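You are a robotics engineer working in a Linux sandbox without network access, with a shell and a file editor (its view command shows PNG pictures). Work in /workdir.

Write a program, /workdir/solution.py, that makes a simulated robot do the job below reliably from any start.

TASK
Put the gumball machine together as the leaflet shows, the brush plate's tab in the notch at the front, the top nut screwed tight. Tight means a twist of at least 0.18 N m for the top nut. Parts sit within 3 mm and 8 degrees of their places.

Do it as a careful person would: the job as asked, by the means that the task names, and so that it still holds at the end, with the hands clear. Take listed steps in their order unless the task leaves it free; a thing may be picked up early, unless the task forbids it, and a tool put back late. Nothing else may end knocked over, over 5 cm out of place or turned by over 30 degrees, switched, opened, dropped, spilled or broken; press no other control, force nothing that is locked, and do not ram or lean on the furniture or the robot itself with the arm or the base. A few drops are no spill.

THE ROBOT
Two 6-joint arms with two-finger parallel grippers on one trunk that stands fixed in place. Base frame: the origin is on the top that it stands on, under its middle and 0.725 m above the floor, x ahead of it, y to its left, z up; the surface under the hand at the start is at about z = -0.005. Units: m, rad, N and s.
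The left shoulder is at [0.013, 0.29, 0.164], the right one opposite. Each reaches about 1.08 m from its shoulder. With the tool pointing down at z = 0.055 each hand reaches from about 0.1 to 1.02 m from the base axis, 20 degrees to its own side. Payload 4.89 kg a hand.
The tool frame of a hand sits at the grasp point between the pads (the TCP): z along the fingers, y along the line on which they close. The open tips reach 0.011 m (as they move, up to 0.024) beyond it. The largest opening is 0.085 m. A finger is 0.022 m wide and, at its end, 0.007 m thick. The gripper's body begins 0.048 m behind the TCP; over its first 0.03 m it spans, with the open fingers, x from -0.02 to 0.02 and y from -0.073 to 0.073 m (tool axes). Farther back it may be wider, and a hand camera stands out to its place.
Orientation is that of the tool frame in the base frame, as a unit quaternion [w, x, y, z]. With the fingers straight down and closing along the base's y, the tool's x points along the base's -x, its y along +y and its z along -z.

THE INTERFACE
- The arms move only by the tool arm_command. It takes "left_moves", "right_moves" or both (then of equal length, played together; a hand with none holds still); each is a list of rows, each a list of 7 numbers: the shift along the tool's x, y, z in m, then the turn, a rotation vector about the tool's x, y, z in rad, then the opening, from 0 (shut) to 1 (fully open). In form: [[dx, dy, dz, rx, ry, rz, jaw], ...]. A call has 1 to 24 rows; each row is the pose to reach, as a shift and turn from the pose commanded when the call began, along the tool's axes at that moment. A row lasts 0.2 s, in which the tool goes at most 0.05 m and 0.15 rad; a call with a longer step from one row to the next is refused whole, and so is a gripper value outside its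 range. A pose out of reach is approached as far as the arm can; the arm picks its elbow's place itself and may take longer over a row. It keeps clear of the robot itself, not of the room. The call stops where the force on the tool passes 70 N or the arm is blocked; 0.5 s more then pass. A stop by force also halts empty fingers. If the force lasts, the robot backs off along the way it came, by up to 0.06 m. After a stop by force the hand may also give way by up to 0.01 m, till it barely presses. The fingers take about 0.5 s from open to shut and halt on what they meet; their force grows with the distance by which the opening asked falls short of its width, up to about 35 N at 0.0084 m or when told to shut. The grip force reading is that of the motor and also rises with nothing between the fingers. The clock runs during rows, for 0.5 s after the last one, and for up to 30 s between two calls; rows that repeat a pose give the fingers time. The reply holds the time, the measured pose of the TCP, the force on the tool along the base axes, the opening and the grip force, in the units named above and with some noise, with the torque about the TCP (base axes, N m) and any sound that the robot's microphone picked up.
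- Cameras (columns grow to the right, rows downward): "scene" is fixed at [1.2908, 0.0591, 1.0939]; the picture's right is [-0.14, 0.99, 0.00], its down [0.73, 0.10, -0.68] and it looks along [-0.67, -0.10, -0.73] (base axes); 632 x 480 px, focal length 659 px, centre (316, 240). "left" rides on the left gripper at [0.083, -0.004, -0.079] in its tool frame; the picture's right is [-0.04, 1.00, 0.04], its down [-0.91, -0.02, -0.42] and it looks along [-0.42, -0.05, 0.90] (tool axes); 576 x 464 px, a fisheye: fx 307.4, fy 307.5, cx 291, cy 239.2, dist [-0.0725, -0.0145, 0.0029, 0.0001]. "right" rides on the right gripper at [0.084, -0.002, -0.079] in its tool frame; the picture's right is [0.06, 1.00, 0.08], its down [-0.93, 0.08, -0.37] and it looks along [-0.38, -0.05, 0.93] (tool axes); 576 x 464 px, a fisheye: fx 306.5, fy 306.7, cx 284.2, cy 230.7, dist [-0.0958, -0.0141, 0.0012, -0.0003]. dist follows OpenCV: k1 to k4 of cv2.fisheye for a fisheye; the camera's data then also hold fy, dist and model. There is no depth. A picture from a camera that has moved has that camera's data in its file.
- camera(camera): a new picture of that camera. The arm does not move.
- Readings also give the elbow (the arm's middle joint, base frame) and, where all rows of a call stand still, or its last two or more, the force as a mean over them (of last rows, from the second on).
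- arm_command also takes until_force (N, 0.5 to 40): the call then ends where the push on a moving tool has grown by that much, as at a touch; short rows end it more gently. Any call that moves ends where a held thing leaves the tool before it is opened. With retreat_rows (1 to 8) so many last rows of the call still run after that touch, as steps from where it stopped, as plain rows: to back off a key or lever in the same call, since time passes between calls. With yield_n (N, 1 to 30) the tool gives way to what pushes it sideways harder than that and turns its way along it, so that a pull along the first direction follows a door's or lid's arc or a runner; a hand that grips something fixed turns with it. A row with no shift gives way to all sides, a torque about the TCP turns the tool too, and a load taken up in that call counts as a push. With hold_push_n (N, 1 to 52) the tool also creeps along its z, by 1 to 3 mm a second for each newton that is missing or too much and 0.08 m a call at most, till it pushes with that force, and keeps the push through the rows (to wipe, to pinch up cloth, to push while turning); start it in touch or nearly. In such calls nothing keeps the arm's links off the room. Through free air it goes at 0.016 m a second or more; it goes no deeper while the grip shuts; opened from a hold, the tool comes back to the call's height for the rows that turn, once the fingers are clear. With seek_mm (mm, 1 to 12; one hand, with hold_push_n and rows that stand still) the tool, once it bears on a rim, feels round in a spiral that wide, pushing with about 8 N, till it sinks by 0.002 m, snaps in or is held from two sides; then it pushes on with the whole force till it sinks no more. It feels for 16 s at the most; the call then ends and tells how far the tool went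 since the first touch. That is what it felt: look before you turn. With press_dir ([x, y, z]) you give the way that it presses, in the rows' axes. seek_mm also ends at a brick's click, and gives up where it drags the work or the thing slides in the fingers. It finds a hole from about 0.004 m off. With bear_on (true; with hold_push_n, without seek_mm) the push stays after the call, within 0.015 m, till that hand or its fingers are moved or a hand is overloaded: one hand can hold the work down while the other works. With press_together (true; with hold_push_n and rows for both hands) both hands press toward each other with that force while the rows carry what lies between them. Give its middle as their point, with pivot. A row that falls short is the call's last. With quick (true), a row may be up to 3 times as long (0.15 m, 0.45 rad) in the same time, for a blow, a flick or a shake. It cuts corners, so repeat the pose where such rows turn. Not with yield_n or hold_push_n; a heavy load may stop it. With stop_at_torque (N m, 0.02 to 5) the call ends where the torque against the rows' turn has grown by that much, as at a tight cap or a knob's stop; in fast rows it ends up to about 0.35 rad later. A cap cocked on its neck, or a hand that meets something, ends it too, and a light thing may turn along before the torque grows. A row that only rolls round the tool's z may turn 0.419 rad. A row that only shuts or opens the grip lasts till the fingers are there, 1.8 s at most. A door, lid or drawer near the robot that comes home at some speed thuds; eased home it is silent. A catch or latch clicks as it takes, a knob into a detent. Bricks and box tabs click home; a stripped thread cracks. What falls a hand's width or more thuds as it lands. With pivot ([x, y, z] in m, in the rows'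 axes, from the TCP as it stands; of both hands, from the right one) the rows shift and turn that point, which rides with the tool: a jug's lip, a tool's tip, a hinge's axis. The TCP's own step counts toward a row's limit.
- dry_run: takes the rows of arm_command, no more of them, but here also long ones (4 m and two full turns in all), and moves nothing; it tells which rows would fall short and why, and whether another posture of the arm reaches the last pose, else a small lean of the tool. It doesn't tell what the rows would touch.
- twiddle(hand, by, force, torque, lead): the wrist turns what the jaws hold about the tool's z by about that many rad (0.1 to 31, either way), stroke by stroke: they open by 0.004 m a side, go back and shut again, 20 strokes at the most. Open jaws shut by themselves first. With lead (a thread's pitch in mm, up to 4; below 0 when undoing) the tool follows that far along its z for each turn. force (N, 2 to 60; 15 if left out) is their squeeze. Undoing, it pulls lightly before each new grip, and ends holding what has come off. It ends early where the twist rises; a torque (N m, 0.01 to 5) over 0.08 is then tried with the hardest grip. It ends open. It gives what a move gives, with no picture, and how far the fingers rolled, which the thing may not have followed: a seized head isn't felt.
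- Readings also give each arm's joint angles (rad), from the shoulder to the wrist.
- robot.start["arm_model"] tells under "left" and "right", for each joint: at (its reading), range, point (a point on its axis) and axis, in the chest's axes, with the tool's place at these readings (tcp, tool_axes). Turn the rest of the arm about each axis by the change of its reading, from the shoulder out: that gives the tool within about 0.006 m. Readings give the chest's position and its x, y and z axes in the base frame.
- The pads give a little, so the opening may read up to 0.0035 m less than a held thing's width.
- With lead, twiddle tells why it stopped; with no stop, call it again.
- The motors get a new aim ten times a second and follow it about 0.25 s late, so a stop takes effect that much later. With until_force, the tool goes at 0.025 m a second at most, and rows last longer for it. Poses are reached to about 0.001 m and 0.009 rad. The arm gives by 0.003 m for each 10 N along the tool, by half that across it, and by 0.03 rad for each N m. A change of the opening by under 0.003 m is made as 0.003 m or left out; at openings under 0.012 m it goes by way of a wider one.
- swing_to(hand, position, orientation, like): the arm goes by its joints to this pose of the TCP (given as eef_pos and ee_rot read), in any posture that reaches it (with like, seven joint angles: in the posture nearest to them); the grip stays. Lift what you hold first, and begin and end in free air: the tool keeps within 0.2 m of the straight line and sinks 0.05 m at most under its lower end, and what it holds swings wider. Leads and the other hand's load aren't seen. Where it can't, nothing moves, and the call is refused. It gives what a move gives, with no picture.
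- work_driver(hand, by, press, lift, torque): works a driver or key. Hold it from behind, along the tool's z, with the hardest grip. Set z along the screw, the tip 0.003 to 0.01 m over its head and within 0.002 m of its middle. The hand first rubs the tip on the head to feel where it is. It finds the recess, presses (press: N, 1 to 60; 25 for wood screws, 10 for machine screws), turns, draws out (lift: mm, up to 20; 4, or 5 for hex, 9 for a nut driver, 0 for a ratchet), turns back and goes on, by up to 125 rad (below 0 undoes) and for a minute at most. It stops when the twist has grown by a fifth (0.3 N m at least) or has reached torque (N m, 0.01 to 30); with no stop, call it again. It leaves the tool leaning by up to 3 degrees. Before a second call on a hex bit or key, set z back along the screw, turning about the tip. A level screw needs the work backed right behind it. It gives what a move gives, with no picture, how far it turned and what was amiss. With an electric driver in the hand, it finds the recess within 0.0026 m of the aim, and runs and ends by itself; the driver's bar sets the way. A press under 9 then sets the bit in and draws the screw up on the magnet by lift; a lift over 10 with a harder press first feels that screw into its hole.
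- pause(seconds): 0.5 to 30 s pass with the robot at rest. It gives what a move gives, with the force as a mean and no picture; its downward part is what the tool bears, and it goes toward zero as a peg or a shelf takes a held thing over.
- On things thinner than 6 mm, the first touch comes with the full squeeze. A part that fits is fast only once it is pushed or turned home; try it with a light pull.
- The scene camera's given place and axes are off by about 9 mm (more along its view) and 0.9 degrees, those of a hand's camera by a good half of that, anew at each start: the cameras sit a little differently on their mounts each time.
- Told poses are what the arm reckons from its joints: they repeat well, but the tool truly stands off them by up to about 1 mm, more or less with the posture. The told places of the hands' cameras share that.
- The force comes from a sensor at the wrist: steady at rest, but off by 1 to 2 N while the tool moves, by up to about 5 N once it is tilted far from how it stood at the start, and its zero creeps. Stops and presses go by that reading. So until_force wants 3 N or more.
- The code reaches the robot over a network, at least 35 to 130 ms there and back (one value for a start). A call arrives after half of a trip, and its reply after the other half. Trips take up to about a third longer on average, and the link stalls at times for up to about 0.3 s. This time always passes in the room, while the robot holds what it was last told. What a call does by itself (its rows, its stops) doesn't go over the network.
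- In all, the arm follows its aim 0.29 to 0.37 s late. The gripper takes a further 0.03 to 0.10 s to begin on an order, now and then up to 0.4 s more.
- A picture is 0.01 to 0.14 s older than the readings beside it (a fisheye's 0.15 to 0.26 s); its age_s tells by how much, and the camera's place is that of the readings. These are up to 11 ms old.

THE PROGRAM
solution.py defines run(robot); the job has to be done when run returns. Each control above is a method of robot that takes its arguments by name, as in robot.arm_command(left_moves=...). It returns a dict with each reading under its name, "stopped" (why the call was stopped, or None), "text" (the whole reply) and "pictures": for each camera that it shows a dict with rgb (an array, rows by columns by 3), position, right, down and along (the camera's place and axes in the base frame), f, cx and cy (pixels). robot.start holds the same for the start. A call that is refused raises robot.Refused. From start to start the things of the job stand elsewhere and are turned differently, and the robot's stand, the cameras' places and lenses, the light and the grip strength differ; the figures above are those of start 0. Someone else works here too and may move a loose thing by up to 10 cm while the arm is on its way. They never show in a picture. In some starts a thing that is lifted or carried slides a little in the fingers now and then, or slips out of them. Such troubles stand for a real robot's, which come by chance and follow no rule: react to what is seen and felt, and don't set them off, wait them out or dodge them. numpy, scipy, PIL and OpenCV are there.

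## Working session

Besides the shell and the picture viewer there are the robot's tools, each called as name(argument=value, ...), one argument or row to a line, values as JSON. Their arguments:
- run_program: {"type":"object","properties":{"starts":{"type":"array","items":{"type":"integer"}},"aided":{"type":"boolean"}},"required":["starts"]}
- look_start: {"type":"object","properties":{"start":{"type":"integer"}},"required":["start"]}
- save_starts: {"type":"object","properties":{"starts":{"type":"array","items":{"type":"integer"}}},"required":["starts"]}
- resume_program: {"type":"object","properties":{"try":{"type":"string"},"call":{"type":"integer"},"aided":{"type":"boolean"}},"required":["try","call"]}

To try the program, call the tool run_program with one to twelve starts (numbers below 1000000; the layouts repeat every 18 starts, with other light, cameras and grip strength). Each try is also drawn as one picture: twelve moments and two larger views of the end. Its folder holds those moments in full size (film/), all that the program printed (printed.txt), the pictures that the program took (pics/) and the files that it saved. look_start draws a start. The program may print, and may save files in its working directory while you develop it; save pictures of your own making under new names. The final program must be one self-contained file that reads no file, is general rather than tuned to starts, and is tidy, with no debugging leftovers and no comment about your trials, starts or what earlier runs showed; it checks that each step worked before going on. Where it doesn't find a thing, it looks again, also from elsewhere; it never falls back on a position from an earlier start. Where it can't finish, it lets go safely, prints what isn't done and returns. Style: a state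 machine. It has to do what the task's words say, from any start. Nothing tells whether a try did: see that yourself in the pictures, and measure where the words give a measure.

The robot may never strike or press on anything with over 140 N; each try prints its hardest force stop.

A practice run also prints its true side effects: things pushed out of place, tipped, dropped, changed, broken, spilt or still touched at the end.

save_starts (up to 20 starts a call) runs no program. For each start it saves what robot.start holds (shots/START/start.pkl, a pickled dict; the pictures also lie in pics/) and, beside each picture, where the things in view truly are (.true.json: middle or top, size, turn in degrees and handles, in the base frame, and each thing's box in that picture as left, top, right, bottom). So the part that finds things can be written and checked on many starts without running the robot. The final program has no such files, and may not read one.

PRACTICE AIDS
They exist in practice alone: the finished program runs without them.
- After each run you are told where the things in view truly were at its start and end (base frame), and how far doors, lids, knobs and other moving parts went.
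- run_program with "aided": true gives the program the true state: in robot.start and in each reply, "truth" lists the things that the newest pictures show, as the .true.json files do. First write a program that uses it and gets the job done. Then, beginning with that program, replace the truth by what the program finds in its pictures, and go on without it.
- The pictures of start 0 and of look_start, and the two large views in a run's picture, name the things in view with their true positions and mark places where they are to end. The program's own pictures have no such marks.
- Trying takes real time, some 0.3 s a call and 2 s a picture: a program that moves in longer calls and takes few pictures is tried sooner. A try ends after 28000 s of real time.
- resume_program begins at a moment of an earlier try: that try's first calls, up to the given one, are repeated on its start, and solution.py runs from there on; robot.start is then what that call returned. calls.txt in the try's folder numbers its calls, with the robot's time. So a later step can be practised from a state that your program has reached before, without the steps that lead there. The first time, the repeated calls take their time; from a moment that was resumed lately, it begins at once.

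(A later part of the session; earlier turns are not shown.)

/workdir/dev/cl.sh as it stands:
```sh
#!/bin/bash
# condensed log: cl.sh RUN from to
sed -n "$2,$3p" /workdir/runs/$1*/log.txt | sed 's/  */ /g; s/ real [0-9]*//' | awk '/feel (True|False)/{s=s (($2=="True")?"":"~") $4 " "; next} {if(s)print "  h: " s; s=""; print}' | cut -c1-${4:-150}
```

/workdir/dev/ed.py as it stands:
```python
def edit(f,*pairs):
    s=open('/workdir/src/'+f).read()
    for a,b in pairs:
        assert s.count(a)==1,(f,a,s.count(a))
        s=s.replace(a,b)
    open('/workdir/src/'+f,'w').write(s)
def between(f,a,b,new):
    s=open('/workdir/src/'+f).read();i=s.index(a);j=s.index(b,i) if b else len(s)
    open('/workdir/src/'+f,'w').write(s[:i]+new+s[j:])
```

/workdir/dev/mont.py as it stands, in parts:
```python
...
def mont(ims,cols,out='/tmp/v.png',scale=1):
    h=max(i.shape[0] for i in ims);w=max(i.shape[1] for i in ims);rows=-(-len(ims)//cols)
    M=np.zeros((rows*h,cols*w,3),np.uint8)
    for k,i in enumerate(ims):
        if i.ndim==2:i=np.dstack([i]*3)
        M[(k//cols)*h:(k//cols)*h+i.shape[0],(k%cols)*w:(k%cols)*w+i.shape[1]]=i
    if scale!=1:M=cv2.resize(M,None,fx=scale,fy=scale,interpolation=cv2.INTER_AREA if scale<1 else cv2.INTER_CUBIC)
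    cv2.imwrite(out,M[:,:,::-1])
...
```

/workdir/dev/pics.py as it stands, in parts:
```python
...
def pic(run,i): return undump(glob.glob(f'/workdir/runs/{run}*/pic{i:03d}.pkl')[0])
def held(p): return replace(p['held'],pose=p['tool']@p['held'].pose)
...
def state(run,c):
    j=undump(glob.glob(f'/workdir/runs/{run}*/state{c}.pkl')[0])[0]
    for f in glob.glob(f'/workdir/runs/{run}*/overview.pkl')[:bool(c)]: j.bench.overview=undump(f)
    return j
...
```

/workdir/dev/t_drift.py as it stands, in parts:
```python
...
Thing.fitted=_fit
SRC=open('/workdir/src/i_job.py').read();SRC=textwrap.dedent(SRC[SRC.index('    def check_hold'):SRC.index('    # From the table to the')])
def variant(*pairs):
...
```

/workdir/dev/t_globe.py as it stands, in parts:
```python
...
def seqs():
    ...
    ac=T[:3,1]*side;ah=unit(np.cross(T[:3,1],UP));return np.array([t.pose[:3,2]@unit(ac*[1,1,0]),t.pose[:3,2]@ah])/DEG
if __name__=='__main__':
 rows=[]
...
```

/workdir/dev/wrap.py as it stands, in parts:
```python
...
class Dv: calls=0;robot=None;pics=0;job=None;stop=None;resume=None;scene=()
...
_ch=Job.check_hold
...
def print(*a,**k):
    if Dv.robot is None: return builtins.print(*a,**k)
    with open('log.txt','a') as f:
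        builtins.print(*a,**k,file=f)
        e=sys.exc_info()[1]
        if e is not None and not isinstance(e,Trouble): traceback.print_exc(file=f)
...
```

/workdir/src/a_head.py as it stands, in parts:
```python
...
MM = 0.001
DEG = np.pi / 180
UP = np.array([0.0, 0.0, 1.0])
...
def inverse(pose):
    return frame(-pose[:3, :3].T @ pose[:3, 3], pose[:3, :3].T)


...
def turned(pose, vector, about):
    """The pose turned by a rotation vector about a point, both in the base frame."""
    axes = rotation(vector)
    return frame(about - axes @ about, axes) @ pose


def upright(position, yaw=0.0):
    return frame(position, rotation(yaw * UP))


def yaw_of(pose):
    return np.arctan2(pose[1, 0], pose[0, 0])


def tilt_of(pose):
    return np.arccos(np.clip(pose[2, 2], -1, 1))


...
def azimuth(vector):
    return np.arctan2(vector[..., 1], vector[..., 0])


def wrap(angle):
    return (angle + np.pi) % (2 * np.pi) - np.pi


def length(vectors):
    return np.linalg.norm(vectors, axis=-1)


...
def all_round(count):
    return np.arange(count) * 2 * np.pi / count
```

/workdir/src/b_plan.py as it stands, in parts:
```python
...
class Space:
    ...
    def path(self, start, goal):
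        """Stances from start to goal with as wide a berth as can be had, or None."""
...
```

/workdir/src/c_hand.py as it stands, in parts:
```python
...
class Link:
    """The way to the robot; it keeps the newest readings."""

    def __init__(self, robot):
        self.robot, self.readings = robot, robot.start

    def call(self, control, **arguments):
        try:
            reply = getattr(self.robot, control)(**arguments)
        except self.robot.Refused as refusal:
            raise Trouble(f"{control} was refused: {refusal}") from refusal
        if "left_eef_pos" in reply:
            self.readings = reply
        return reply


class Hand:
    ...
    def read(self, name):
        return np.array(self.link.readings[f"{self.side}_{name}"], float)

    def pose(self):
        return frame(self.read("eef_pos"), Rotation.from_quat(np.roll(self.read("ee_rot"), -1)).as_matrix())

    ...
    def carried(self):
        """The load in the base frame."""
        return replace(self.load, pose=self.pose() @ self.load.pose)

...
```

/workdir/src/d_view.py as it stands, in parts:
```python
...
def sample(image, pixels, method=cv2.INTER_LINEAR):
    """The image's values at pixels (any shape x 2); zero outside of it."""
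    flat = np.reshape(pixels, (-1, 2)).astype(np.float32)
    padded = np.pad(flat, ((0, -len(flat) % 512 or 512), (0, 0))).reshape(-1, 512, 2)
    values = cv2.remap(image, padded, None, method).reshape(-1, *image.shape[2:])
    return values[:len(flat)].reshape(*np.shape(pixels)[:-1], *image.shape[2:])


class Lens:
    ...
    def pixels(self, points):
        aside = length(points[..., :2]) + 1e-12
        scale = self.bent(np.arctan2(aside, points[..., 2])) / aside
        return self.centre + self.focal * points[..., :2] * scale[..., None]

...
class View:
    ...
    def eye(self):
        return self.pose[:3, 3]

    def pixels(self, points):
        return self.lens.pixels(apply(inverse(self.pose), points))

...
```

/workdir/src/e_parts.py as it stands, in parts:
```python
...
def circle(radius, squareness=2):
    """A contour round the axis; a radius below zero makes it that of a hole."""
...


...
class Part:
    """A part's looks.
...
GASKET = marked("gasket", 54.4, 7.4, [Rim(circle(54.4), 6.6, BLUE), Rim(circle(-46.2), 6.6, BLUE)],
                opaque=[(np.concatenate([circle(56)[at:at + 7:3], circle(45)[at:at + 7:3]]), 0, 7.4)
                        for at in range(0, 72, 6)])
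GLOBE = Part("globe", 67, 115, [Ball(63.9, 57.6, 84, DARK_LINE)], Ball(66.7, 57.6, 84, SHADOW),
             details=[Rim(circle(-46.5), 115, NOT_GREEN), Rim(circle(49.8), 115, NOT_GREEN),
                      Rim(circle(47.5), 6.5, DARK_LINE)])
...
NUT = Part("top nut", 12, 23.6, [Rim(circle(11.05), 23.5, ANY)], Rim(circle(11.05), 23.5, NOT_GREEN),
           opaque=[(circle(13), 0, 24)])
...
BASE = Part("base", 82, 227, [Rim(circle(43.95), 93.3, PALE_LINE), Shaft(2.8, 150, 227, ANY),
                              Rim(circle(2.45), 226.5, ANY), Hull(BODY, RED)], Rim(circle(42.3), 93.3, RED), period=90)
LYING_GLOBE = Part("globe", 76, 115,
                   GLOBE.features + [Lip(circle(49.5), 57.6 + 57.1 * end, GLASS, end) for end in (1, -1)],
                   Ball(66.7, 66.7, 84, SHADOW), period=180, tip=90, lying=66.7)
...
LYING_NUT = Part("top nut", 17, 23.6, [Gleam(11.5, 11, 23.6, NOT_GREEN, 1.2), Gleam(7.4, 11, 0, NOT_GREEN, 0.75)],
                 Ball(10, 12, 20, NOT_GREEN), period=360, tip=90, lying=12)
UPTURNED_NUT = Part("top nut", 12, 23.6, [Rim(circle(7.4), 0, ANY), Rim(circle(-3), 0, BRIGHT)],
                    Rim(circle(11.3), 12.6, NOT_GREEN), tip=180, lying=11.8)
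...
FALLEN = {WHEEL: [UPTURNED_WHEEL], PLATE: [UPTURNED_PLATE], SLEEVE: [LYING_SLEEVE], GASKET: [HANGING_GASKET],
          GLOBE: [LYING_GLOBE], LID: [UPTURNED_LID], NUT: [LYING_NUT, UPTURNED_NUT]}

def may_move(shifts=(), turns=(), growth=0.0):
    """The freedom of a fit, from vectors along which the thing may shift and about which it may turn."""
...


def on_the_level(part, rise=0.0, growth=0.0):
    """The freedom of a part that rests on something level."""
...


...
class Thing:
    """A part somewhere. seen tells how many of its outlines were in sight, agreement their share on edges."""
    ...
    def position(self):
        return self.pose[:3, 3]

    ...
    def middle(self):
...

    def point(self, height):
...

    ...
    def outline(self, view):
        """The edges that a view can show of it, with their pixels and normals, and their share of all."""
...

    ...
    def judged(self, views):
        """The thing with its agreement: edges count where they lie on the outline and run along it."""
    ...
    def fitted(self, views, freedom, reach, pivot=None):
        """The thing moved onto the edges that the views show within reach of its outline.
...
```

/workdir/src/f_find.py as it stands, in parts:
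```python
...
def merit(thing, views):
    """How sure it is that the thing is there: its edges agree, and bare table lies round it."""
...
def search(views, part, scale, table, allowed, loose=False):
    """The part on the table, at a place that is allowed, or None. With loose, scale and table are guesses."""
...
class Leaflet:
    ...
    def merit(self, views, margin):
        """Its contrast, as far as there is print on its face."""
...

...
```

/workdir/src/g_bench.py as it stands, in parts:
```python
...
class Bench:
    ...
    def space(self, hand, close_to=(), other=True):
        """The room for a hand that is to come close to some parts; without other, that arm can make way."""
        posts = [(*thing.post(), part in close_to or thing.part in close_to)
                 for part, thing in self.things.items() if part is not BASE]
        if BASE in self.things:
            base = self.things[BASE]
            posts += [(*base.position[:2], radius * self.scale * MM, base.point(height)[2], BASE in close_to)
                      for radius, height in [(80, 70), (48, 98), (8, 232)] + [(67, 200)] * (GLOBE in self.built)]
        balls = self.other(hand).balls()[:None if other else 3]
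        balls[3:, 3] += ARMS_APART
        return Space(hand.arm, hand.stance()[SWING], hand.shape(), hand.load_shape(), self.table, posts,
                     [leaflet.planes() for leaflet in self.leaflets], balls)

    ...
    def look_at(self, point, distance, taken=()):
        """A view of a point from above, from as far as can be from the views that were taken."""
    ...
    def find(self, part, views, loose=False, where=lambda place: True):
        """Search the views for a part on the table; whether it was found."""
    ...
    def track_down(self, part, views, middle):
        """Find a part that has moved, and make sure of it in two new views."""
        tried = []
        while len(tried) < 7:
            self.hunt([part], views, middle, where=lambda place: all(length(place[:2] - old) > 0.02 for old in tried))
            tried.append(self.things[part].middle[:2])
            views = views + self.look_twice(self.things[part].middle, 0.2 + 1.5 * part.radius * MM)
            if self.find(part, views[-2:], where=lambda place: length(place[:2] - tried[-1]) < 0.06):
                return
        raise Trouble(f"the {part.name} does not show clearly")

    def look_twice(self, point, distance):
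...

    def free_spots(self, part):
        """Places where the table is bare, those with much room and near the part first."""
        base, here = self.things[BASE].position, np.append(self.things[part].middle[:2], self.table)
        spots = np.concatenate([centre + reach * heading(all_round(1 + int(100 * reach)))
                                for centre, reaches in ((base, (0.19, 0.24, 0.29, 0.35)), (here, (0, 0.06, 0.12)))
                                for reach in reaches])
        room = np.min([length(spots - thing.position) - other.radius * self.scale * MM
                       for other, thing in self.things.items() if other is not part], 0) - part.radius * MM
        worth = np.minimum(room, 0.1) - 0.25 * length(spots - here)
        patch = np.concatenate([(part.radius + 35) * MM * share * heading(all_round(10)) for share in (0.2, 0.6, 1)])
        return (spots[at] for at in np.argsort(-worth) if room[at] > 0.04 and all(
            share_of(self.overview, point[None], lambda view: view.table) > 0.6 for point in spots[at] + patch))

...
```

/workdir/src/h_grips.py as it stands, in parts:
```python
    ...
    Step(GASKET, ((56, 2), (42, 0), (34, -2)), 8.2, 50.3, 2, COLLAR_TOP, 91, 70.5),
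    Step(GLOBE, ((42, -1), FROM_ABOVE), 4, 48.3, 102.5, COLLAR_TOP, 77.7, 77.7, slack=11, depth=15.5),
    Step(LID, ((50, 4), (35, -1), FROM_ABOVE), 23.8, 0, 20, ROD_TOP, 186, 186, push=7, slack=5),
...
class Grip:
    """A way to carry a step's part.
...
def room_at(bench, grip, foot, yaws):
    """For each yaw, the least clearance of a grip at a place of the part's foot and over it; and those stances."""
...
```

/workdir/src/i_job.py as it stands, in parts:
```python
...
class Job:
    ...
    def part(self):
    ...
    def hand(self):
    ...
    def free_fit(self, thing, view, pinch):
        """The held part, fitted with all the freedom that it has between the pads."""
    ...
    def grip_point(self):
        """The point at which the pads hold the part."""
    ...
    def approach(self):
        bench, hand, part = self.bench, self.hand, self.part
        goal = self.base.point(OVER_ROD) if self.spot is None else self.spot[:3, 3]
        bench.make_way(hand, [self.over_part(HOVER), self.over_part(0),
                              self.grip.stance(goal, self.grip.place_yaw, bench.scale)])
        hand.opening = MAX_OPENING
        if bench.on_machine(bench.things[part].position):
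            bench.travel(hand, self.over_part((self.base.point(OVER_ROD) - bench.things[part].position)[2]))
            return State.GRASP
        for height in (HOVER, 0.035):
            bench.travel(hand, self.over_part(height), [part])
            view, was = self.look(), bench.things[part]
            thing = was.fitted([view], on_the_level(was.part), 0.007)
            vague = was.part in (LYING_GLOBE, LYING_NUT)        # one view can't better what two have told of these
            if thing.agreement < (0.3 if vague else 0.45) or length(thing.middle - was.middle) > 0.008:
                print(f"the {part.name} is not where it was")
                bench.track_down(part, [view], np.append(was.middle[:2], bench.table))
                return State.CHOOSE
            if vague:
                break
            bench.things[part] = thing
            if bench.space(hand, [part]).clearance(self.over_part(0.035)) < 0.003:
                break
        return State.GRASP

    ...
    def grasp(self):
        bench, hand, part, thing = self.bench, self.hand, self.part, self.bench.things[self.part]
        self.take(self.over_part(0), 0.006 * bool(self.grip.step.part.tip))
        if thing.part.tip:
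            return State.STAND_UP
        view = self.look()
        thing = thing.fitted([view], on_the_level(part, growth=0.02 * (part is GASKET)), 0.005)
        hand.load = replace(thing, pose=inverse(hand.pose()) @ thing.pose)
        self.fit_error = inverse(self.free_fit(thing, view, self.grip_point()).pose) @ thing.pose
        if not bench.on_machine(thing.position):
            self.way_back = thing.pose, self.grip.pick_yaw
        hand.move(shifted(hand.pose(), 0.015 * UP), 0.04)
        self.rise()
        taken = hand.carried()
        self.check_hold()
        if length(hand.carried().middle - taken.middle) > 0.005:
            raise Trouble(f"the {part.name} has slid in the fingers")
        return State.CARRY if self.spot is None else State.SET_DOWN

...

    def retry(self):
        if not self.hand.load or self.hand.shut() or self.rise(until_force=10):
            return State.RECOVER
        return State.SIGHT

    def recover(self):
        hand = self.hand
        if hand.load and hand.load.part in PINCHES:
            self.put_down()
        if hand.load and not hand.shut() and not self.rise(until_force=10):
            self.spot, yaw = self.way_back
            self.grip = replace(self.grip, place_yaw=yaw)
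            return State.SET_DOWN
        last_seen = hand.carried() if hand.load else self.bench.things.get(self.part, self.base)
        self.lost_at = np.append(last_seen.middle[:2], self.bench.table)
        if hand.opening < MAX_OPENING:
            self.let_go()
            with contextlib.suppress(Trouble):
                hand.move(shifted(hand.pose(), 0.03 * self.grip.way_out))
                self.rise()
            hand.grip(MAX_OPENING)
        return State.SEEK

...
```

```bash
cd /workdir && cat > dev/t_globe2.py <<'E'
src=open('/workdir/dev/t_globe.py').read();exec(src[:src.index("if __name__")])
j=state('080_start696',460);Dv.job=j
def first(kind,t,v):
    T=j.hand.pose();ac=T[:3,1];ah=np.cross(ac,UP);pv=j.grip_point()
    if kind==0: return t.fitted([v],on_the_level(GLOBE),0.005)
    if kind==1: return j.free_fit(t,v,pv)
    fr=may_move([.0005*ac,.002*ah,.002*UP],[.01*ac,.05*ah])
    if kind==2: return t.fitted([v],fr,0.005,pv).fitted([v],fr,0,pv)
    if kind==3: return t.fitted([v],may_move(np.diag([.01,.01,.002]),[0.05*ah]),0.005)
    if kind==4: return max((replace(t,pose=turned(t.pose,a*DEG*ah,pv)).fitted([v],fr,0.002,pv) for a in (0,-3,3)),key=lambda x:x.agreement)
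kinds=[int(a) for a in A];E={k:[] for k in kinds}
for run,P in seqs():
    if len(P)<5: continue
    p0=P[0][0];j.grip=Grip(j.bench.hands[p0['side']=='right'],**p0['grip']);j.bench.scale=p0['scale']
    for k in kinds:
        j.hand.load=p0['held'];row=[]
        for n,(p,tall) in enumerate(P[:5]):
            j.bench.link.readings=p['readings'];v=p['view'];j.look=lambda:v;T=j.hand.pose();z0=j.hand.carried().position[2]
            if n==0:
                t=first(k,j.hand.carried(),v);j.hand.load=replace(t,pose=inverse(T)@t.pose)
                j.fit_error=inverse(j.free_fit(t,v,j.grip_point()).pose)@t.pose
            else:
                try: _ch(j)
                except Trouble: print(run,k,n,'trouble')
            t=j.hand.carried();row.append((tilt_of(t.pose)/DEG-max(tall+.6,0)/3,t.agreement,(t.position[2]-z0)*1e3))
        E[k].append(row)
        if np.abs(np.array(row)[:,0]).max()>1.6 and k: print(run,k,np.array(row)[:,0].round(1),np.array(row)[:,1].round(2))
for k in kinds:
    e=np.array(E[k]);print('kind',k,len(e),'rms',np.sqrt((e[...,0]**2).mean(0)).round(2),'max',np.abs(e[...,0]).max(0).round(1),'agree',e[...,1].mean(0).round(2),'dz0',e[:,0,2].min().round(1),e[:,0,2].max().round(1))
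E
(python dev/t_globe2.py 0 1 3 > /tmp/a0.txt 2>&1 & python dev/t_globe2.py 2 4 > /tmp/a1.txt 2>&1; wait); cat /tmp/a0.txt /tmp/a1.txt
```

```text
044_157 1 [-4.3 -3.3  0.5 -0.1  0. ] [0.31 0.36 0.51 0.55 0.48]
044_157 3 [-4.3 -3.2  0.8 -0.1 -0. ] [0.28 0.34 0.51 0.56 0.49]
044_158 1 [ 0.2  0.3 -0.9 -2.7 -3.2] [0.56 0.51 0.45 0.27 0.28]
044_158 3 [ 0.4  0.4 -1.1 -2.5 -2.8] [0.57 0.51 0.48 0.31 0.26]
076_612 3 [-2.4 -3.1  1.3  0.4  3.4] [0.54 0.52 0.38 0.36 0.52]
080_696 3 [ 0.3 -0.1 -0.7 -0.5  3.4] [0.75 0.72 0.57 0.5  0.59]
080_698 3 [0.2 1.  0.9 2.5 2.4] [0.44 0.36 0.31 0.3  0.23]
080_699 3 [-3.1 -1.8 -1.2 -1.2 -0.9] [0.47 0.56 0.51 0.49 0.4 ]
kind 0 77 rms [1.7  1.26 1.12 1.1  1.03] max [6.2 4.9 4.9 5.3 5.4] agree [0.52 0.59 0.52 0.52 0.44] dz0 -0.0 0.0
kind 1 77 rms [0.58 0.53 0.4  0.49 0.62] max [4.3 3.3 1.4 2.7 3.2] agree [0.64 0.64 0.55 0.54 0.45] dz0 -3.2 6.3
kind 3 77 rms [0.76 0.66 0.45 0.57 0.81] max [4.3 3.2 1.3 2.5 3.4] agree [0.64 0.64 0.55 0.54 0.45] dz0 -1.6 4.6
044_157 2 [-4.5 -3.3  0.7 -0.1  0. ] [0.3  0.36 0.51 0.56 0.49]
044_158 2 [ 0.4  0.4 -1.1 -2.5 -2.8] [0.56 0.51 0.48 0.31 0.26]
044_158 4 [ 0.3  0.4 -1.1 -2.1  2.1] [0.56 0.51 0.49 0.31 0.48]
064_405 4 [ 2.   0.2 -0.5  0.4  1. ] [0.53 0.47 0.35 0.36 0.33]
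080_698 4 [1.7 0.7 0.6 0.5 0. ] [0.47 0.26 0.3  0.35 0.26]
kind 2 77 rms [0.57 0.5  0.38 0.5  0.59] max [4.5 3.3 1.1 2.5 2.8] agree [0.65 0.65 0.55 0.54 0.45] dz0 -1.6 6.4
kind 4 77 rms [0.39 0.35 0.39 0.45 0.53] max [2.  0.9 1.1 2.1 2.1] agree [0.66 0.65 0.55 0.54 0.45] dz0 -2.1 6.3
```

```bash
cd /workdir && python - <<'E'
exec(open('/workdir/dev/ed.py').read())
edit('i_job.py',('''        thing = thing.fitted([view], on_the_level(part, growth=0.02 * (part is GASKET)), 0.005)
''','''        if part is GLOBE:       # the pads tilt it as they shut
            thing = self.free_fit(thing, view, self.grip_point())
        else:
            thing = thing.fitted([view], on_the_level(part, growth=0.02 * (part is GASKET)), 0.005)
'''),
('''    def retry(self):
''','''    def bare_spot(self):
        """A spot with room to set the load down, and the hand's yaw there."""
        thing, turns = self.hand.carried(), wrap(all_round(24))
        yaws = azimuth(self.hand.pose()[:3, 1]) - np.pi / 2 + turns
        places = [*itertools.islice(self.bench.free_spots(self.part, thing), self.setbacks % 4, 60, 4)]
        worth = np.minimum([room_at(self.bench, self.grip, place, yaws)[0] for place in places], 0.04)
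        place, turn = np.unravel_index(np.argmax(worth - 0.004 * np.abs(turns)), worth.shape)
        return upright(places[place], yaw_of(thing.pose) + turns[turn]), yaws[turn]

    def retry(self):
'''),
('''            self.spot, yaw = self.way_back
            self.grip = replace(self.grip, place_yaw=yaw)
''','''            self.spot, yaw = self.way_back or self.bare_spot()
            self.grip, self.way_back = replace(self.grip, place_yaw=yaw), None
'''))
edit('g_bench.py',('''    def free_spots(self, part):
        """Places where the table is bare, those with much room and near the part first."""
        base, here = self.things[BASE].position, np.append(self.things[part].middle[:2], self.table)
''','''    def free_spots(self, part, held=None):
        """Places where the table is bare, those with much room and near the part first."""
        base, here = self.things[BASE].position, np.append((held or self.things[part]).middle[:2], self.table)
'''),("(GLOBE in self.built)]","(GASKET in self.built)]"))
edit('h_grips.py',("48.3, 102.5,","48.3, 104,"))
E
dev/cl.sh 080_start704 172 232; rm -f /tmp/v.png; grep -n "pic [0-9]*" -o runs/080_start704/log.txt | sed -n '/^17[5-9]\|^1[89][0-9]\|^20[0-9]/p' | tr '\n' ' '
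```

```text
 sits True lid pic 90 agree 0.76 seen 2.9 off [ 0.6 -0.2 -0.6] tilt 0.4 yaw 0.0 true-est [-2. -0. -1.] tall -0
[call 315 t 607] 5 NEXT
[call 315 t 607] 6 CHOOSE
 grip left (36, -2) 0 yaws 158 502 room 19 [ 0.1585 -0.2812]
[call 315 t 607] 6 APPROACH
 fit top nut pic 91 agree 0.92 seen 1.00 shift [-1.4 0.9 0. ] yaw 0.0 true-est [ 0. -1. -0.] tall -0
[call 321 t 631] 6 GRASP
 fit top nut pic 92 agree 0.63 seen 0.73 shift [-0.2 -0. 0. ] yaw 0.0 true-est [ 0. 0. -0.] tall -0
 hold pic 93 agree 0.63 free 0.45 slide [0. 0. 0.] turn [0. 0. 0.] true-est [ 1. -0. -0.] tall -0
GRASP: the top nut does not show in the fingers
[call 329 t 641] 6 RECOVER
[call 329 t 641] 6 SET_DOWN
 route [[0.27, -0.28, 0.04, -3.53], [0.27, -0.28, 0.04, -3.53]]
 hold pic 94 agree 0.45 free 0.45 slide [0. 0.1 0. ] turn [ 0. -0. 0.] true-est [ 1. -1. -1.] tall +1
  h: 0.1 
[call 336 t 653] 6 SEEK
 fit lid pic 96 agree 0.73 seen 1.92 shift [-0.8 0.3 -1.2] yaw 0.0 true-est [-1. -0. 0.] tall -0
 find top nut pic 96 False
 find top nut pic 96 False
 find top nut pic 97 ('0.92', 0.0, array([ 0.2678, -0.2825, 0.0125]), array([0., 0., 1.]), 'true-est [-1. -0. -0.] tall -0')
 find top nut pic 99 ('0.92', 0.0, array([ 0.2675, -0.2828, 0.0125]), array([0., 0., 1.]), 'true-est [-0. -0. -0.] tall -0')
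[call 349 t 688] 6 CHOOSE
 grip left (36, -2) 0 yaws 262 427 room 13 [ 0.1577 -0.2809]
[call 349 t 688] 6 APPROACH
 fit top nut pic 100 agree 0.91 seen 1.00 shift [ 0.2 -0.5 0. ] yaw 0.0 true-est [-1. 0. -0.] tall -0
 fit top nut pic 101 agree 0.71 seen 1.00 shift [-0.3 -0. 0. ] yaw 0.0 true-est [-0. 0. -0.] tall -0
[call 353 t 699] 6 GRASP
 fit top nut pic 102 agree 0.74 seen 0.77 shift [ 0.6 -0. 0. ] yaw 0.0 true-est [ 0. 0. -0.] tall -0
 hold pic 103 agree 0.60 free 0.75 slide [-0.3 -0. -0.2] turn [-0. -0. -0.] true-est [-0. 1. -0.] tall -1
[call 361 t 708] 6 SET_DOWN
 route planner
 ! 362 stopped in row 19 (left hand): the held thing left the tool; the commanded pose is now the measured one
SET_DOWN: the top nut slipped out of the fingers
[call 362 t 714] 6 RECOVER
[call 367 t 720] 6 SEEK
 fit lid pic 105 agree 0.76 seen 2.00 shift [ 0.5 -1.1 0.1] yaw 0.0 true-est [-1. 1. -1.] tall -0
 find top nut pic 105 ('0.74', 90, array([ 0.1172, -0.2291, 0.0127]), array([-0.9435, 0.3314, 0. ]), 'true-est [-5. 0. -2.] tall +17 yaw -135')
 find top nut pic 105 ('0.74', 90, array([ 0.1172, -0.2291, 0.0127]), array([-0.9435, 0.3314, 0. ]), 'true-est [-5. 0. -2.] tall +17 yaw -135')
 find top nut pic 107 False
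 find top nut pic 107 False
 find top nut pic 108 False
 find top nut pic 109 False
 find top nut pic 110 False
 find top nut pic 111 False
 find top nut pic 112 False
 find top nut pic 113 False
 find top nut pic 114 False
 find top nut pic 115 False
 find top nut pic 116 False
 find top nut pic 117 False
 find top nut pic 118 False
 find top nut pic 119 False
 find top nut pic 120 False
 find top nut pic 121 False
 find top nut pic 122 False
SEEK: not found: top nut
[call 419 t 913] 6 RECOVER
[call 419 t 913] 6 SEEK
 fit lid pic 124 agree 0.73 seen 2.00 shift [-0.2 0.4 -0.2] yaw 0.0 true-est [-1. 0. -1.] tall -0
 find top nut pic 124 ('0.72', 90, array([ 0.1173, -0.2293, 0.0127]), array([-0.9602, 0.2793, 0. ]), 'true-est [-5. 0. -2.] tall +17 yaw -138')
 find top nut pic 124 ('0.72', 90, array([ 0.1173, -0.2293, 0.0127]), array([-0.9602, 0.2793, 0. ]), 'true-est [-5. 0. -2.] tall +17 yaw -138')
177:pic 91 179:pic 92 180:pic 93 185:pic 94 188:pic 96 189:pic 96 190:pic 96 191:pic 97 192:pic 99 196:pic 100 197:pic 101 199:pic 102 200:pic 103 207:pic 105 208:pic 105 209:pic 105 
```

```bash
cd /workdir && cat > /tmp/q.py <<'E'
exec(open('/workdir/dev/pics.py').read())
X=np.array([.112,-.229,.011]);out=[]
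for i in (104,105,106,107,108,109,123,124,125,126):
    p=pic('080_start704',i);v=p['view'];px=v.pixels(X[None])[0];d=length(v.eye-X)
    print(i,p['side'],v.eye.round(2),'d %.2f'%d,px.round(),sample(v.clear,px[None],cv2.INTER_NEAREST))
    r=int(0.06*307/d);c=cv2.getRectSubPix(v.rgb,(2*r,2*r),tuple(map(float,px)));out.append(cv2.resize(c,(240,240),interpolation=cv2.INTER_CUBIC))
mont(out,5,scale=1)
E
rm -f /tmp/v.png; python /tmp/q.py; sed -n "/^def search/,/^def hanging/p;/^def merit/,/^$/p;/^def nearest_views/,/^$/p" src/f_find.py; grep -n "^def \|^class " src/f_find.py
```

```text
104 left [ 0.24 -0.21  0.51] d 0.52 [288.  12.] [1]
105 left [ 0.51 -0.14  0.51] d 0.65 [258. 288.] [1]
106 left [ 0.22 -0.24  0.21] d 0.23 [291. 238.] [1]
107 left [ 0.02 -0.19  0.21] d 0.22 [288. 226.] [1]
108 right [-0.13 -0.61  0.45] d 0.63 [161. 410.] [0]
109 right [-0.29 -0.08  0.45] d 0.62 [259. 444.] [0]
123 left [ 0.29 -0.31  0.51] d 0.54 [402.  63.] [1]
124 left [ 0.44 -0.06  0.51] d 0.62 [172. 235.] [1]
125 left [ 0.2  -0.16  0.21] d 0.23 [283. 238.] [1]
126 left [ 0.03 -0.3   0.21] d 0.22 [295. 227.] [1]
def merit(thing, views):
    """How sure it is that the thing is there: its edges agree, and bare table lies round it."""
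    place = thing.middle - thing.part.middle_height * thing.scale * MM * UP

def nearest_views(views, thing):
    return sorted((view for view in views if thing.outline(view)[3] > 0.5),
                  key=lambda view: length(view.eye - thing.position))[:5]

def search(views, part, scale, table, allowed, loose=False):
    """The part on the table, at a place that is allowed, or None. With loose, scale and table are guesses."""
    freedom = on_the_level(part, 0.005 * loose, 0.05 * loose)
    best, least, count = None, 0.45 if part is LYING_GLOBE else 0.5, 4 if part is LYING_GLOBE or part.droop else 10
    for place in itertools.islice(filter(allowed, likely_places(views, part, scale, table)), count):
        nearest = nearest_views(views, resting(part, place, 0, scale))
        if len(nearest) > 1 or (nearest and length(nearest[0].eye - place) < 0.45):
            thing = first_guess(nearest[:3], part, place, scale).fitted(nearest, freedom, 0.005)
            if allowed(thing.middle) and merit(thing, nearest) > least:
                best, least = thing, merit(thing, nearest)
    return best


def hanging_gasket(views, place, scale):
10:def votes(view, part, scale, table):
26:def likely_places(views, part, scale, table):
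35:def share_of(views, points, mask):
45:def resting(part, place, yaw, scale):
52:def merit(thing, views):
66:def nearest_views(views, thing):
71:def first_guess(views, part, place, scale):
92:def search(views, part, scale, table, allowed, loose=False):
105:def hanging_gasket(views, place, scale):
123:class Leaflet:
190:def find_leaflets(views, feet):
```

View /tmp/v.png

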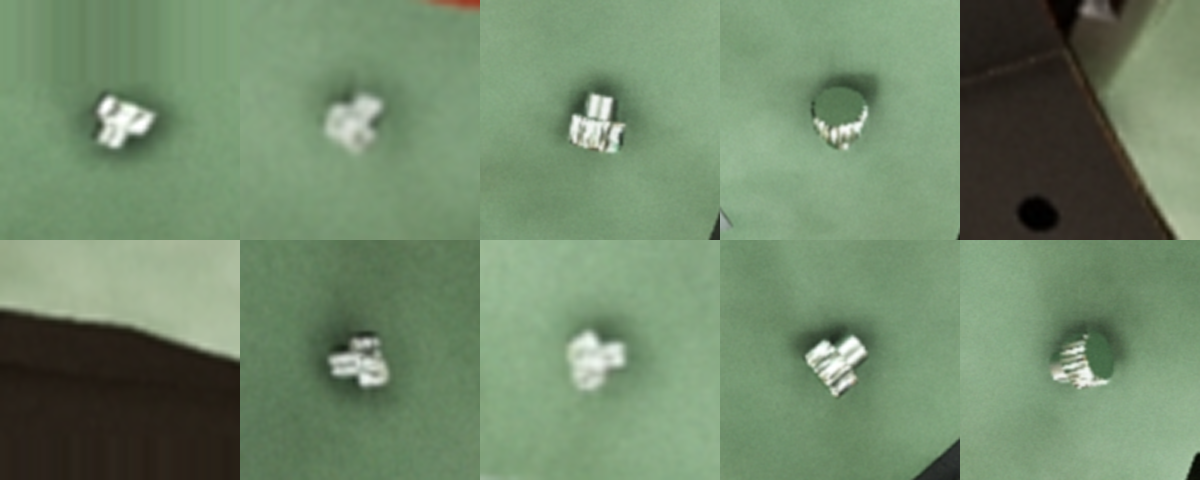

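```bash
cd /workdir && grep -n "LYING_NUT" src/*.py | cut -c1-140; sed -n 45,91p src/f_find.py; python - <<'E'
exec(open('/workdir/dev/ed.py').read())
edit('e_parts.py',('''UPTURNED_NUT = Part(''','''LEANING_NUT = replace(LYING_NUT, tip=70, lying=11.2)
UPTURNED_NUT = Part('''),("NUT: [LYING_NUT, UPTURNED_NUT]","NUT: [LYING_NUT, LEANING_NUT, UPTURNED_NUT]"))
edit('i_job.py',("            vague = was.part in (LYING_GLOBE, LYING_NUT)        # one view can't better what two have told of these","            vague = was.part in (LYING_GLOBE, LYING_NUT, LEANING_NUT)   # one view can't better what two have told"))
E
cat > dev/t_nut4.py <<'E'
exec(open('/workdir/dev/pics.py').read())
import re
Thing.fitted=_fit
for d in sorted(glob.glob('/workdir/runs/0[4-9]*')):
    f=d+'/log.txt' if os.path.exists(d+'/log.txt') else d+'/printed.txt'
    if not os.path.exists(f): continue
    run=os.path.basename(d);done=set()
    for m in re.finditer(r"find top nut pic (\d+) \('(\S+)', (90|70|180), array\((\[.*?\])\).*true-est (\[.*?\]) tall (\S+)",open(f).read()):
        X=np.array(eval(m[4]))+np.array(m[5].strip('[]').split(),float)*MM
        for i in (int(m[1]),int(m[1])+2):
            if i in done: continue
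            try: P=[pic(run,k) for k in (i-1,i)]
            except Exception: continue
            V=[p['view'] for p in P]
            if max(length(v.eye-X) for v in V)>0.34: continue
            done.add(i);o=[]
            for looks in (NUT,LYING_NUT,LEANING_NUT,UPTURNED_NUT):
                t=search(V,looks,P[0]['scale'],P[0]['table'],lambda pl:length((pl-X)[:2])<0.06)
                o.append('-' if not t else '%.2f %s %.0f'%(merit(t,V),((X-t.middle)*1e3).round(),azimuth(t.pose[:3,2])/DEG))
            print(run,i,m[6],' | '.join(o),flush=True)
E
python dev/t_nut4.py
```

```text
src/e_parts.py:217:LYING_NUT = Part("top nut", 17, 23.6, [Gleam(11.5, 11, 23.6, NOT_GREEN, 1.2), Gleam(7.4, 11, 0, NOT_GREEN, 0.75)],
src/e_parts.py:229:          GLOBE: [LYING_GLOBE], LID: [UPTURNED_LID], NUT: [LYING_NUT, UPTURNED_NUT]}
src/i_job.py:204:            vague = was.part in (LYING_GLOBE, LYING_NUT)        # one view can't better what two have told of these
def resting(part, place, yaw, scale):
    """The part as it stands or lies at a place on the table."""
    axes = rotation((0, part.tip * DEG, 0))
    foot = scale * MM * (part.middle_height * UP - part.height / 2 * axes[:, 2])
    return Thing(part, upright(place, yaw) @ frame(foot, axes), scale)


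def merit(thing, views):
    """How sure it is that the thing is there: its edges agree, and bare table lies round it."""
    place = thing.middle - thing.part.middle_height * thing.scale * MM * UP

    def share(radius, height, mask=lambda view: view.table):
        return share_of(views, place + at_height(circle(radius), height) * thing.scale * MM, mask)

    apart = 0.3 + 1.6 * share(thing.part.radius + 10, 0)
    if thing.part.name == NUT.name:         # so small an outline often finds edges by chance
        apart = share(30, 12) / 0.75 * (share(5, 22) < 0.6)
    coloured = thing.part.name != LID.name or share(35, 14, lambda view: view.red) > 0.4
    return coloured * thing.agreement * min(1, apart) * min(1, thing.seen + 0.3)


def nearest_views(views, thing):
    return sorted((view for view in views if thing.outline(view)[3] > 0.5),
                  key=lambda view: length(view.eye - thing.position))[:5]


def first_guess(views, part, place, scale):
    """The likeliest way for a part to rest at a place for which it got votes."""
    if part is HANGING_GASKET:
        return hanging_gasket(views, place, scale)
    things = [resting(part, place, yaw * DEG, scale) for yaw in np.arange(0, part.period or 1, 6)]
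    if part is LYING_GLOBE:
        things = [replace(thing, pose=turned(thing.pose, rock * DEG * thing.pose[:3, 1], thing.middle))
                  for thing in things for rock in range(-24, 25, 8)]
    if part.droop:
        droops = part.droop * DEG * np.append(heading(all_round(16)), [0 * UP], 0)
        best = likeliest([replace(thing, pose=turned(thing.pose, droop, thing.position))
                          for thing in things[::5] for droop in droops], views, 0.006)
        things = [replace(best, pose=best.pose @ inverse(things[0].pose) @ thing.pose) for thing in things]
        return likeliest(things, views, 0.006).fitted(views, on_the_level(part), 0.007)
    if part.play:
        best = likeliest(things, views, 0.003)
        things = [resting(part, place + part.play * MM * share * heading(yaw), yaw, scale)
                  for yaw in azimuth(best.pose[:3, 2]) + all_round(2) for share in np.linspace(-1, 1, 13)]
    return likeliest(things, views, 0.003)


042_start126 64 -0') - | - | - | 0.81 [ 0. -1.  0.] 0
042_start126 66 -0') - | - | - | -
042_start126 74 +12 - | 0.77 [-2. -0.  0.] 63 | 0.51 [-3. -2.  1.] 65 | -
042_start126 82 +12 - | 0.74 [-2. -1.  0.] 62 | - | -
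042_start126 101 +12') - | 0.70 [-1.  0. -0.] 60 | - | -
042_start137 67 +7') - | 0.58 [-0.  0.  1.] 27 | - | -
042_start137 77 +7') - | 0.76 [-0. -0.  1.] 29 | - | -
042_start137 81 +7') - | 0.78 [-0. -0.  1.] 27 | - | -
043_start133 84 -0') - | - | - | 0.95 [ 1.  0. -0.] 0
043_start133 86 -0') - | - | - | 0.92 [-1.  1. -0.] 0
043_start133 91 +6 - | 0.58 [-1.  0.  1.] -138 | - | -
043_start133 98 +6 - | - | - | -
043_start133 118 +10') - | 0.67 [-3. -2.  1.] 26 | - | -
043_start133 132 +10 - | 0.59 [-1.  0.  1.] 23 | - | -
043_start133 139 +10 - | 0.66 [-1.  0.  1.] 26 | - | -
043_start133 144 +10 - | 0.73 [-2. -0.  1.] 27 | - | -
043_start133 149 +10 - | 0.69 [-1.  0.  1.] 28 | - | -
043_start133 154 +10 - | 0.73 [-2.  0.  1.] 28 | - | -
043_start133 159 +10 - | 0.76 [-1.  1.  1.] 27 | - | -
043_start135 79 +0') - | - | - | 0.88 [-0. -1.  1.] 0
043_start135 83 +0') - | - | - | 0.85 [-0. -1.  1.] 0
043_start135 87 +0') - | - | - | 0.86 [ 0. -1.  1.] 0
043_start135 91 +0') 0.51 [ 1. -1.  1.] 0 | - | - | 0.86 [-0. -1.  1.] 0
043_start135 95 +0') 0.53 [1. 0. 1.] 0 | - | - | 0.83 [-0. -0.  1.] 0
043_start135 99 +0') - | - | - | 0.84 [ 0. -1.  1.] 0
043_start135 103 +0') 0.54 [ 1. -1.  1.] 0 | - | - | 0.86 [-0. -1.  1.] 0
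043_start146 79 +7 - | 0.72 [1. 0. 0.] 147 | 0.64 [ 4. -2.  1.] 151 | -
043_start146 83 +7 - | 0.52 [0. 0. 0.] 154 | 0.62 [ 4. -1.  1.] 150 | -
043_start146 100 +7 - | 0.54 [2. 1. 0.] 149 | - | -
043_start146 104 +7 - | 0.51 [2. 1. 0.] 147 | - | -
043_start146 108 +7 - | 0.59 [ 1. -1.  0.] 143 | - | -
043_start146 112 +7 - | 0.62 [ 1. -0.  0.] 143 | - | -
044_start154 130 -1') - | - | - | 0.86 [ 0. -1.  0.] 0
044_start154 132 -1') - | - | - | 0.55 [ 2. -0.  0.] 0
076_start613 116 -0') - | - | - | 0.81 [ 1. -0. -1.] 0
076_start613 118 -0') - | - | - | 0.91 [ 0. -0. -1.] 0
076_start613 123 +13 - | 0.73 [-0.  1. -0.] -121 | - | -
076_start613 125 +13 - | - | - | -
076_start620 130 -0') - | - | - | -
076_start620 132 -0') 0.52 [ 4.  2. -1.] 0 | - | - | 0.58 [ 2. -1. -1.] 0
076_start620 134 -0') - | - | - | 0.56 [-1.  0. -1.] 0
076_start620 138 -0') - | - | - | 0.86 [-0.  0. -1.] 0
076_start620 140 -0') 0.64 [ 4.  0. -1.] 0 | - | - | 0.88 [ 4. -0. -1.] 0
076_start620 145 +7 - | 0.56 [ 0. -1. -0.] 43 | - | -
076_start620 147 +7 - | - | - | -
080_start704 107 +17 - | - | - | -
080_start704 126 +17 - | - | 0.63 [-0. -1. -1.] 161 | -
080_start704 145 +17 - | - | 0.57 [-1. -1. -1.] 160 | -
```

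```bash
cd /workdir && python - <<'E'
exec(open('/workdir/dev/ed.py').read())
edit('g_bench.py',('''            tried.append(self.things[part].middle[:2])
            views = views + self.look_twice(self.things[part].middle, 0.2 + 1.5 * part.radius * MM)
            if self.find(part, views[-2:], where=lambda place: length(place[:2] - tried[-1]) < 0.06):
                return
''','''            found, close = self.things[part].middle, []
            tried.append(found[:2])
            while len(close) < 4:
                close.append(self.look_at(found, 0.2 + 1.5 * part.radius * MM, taken=close))
                if close[1:] and self.find(part, close[-2:], where=lambda place: length((place - found)[:2]) < 0.06):
                    return
            views = views + close
'''))
E
grep -n "look_twice" src/*.py; grep -h "does not show in the fingers" runs/0[4-9]*/{log,printed}.txt 2>/dev/null | sort | uniq -c; grep -l "nut does not show in the fingers" runs/0[4-9]*/{log,printed}.txt 2>/dev/null
cat > /tmp/q.py <<'E'
exec(open('/workdir/dev/pics.py').read())
out=[]
for i in (92,93,94,102,103):
    p=pic('080_start704',i);v=p['view'];t=held(p);px=v.pixels(t.point(20)[None])[0]
    im=cv2.resize(cv2.getRectSubPix(v.rgb,(120,120),tuple(map(float,px))),(240,240),interpolation=cv2.INTER_CUBIC)
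    for q in t.outline(v)[1]: cv2.circle(im,tuple(np.int32((q-px)*2+119.5)),1,(255,0,0),-1)
    out.append(im);print(t.judged([v]).agreement)
mont(out,5,scale=1)
E
rm -f /tmp/v.png; python /tmp/q.py
```

```text
src/g_bench.py:218:    def look_twice(self, point, distance):
src/i_job.py:538:        views = bench.look_twice(self.base.point(self.step.seat + part.middle_height), 0.29)
      1 AIM: the globe does not show in the fingers
      1 AIM: the lid does not show in the fingers
      2 AIM: the top nut does not show in the fingers
      1 GRASP: the brush plate does not show in the fingers
      1 GRASP: the top nut does not show in the fingers
      1 LOWER: the top nut does not show in the fingers
runs/044_start154/log.txt
runs/063_start303/log.txt
runs/080_start704/log.txt
runs/062_start303/printed.txt
0.5744747187466258
0.4499999994150001
0.39999999948000003
0.49999999935
0.49999999935
```

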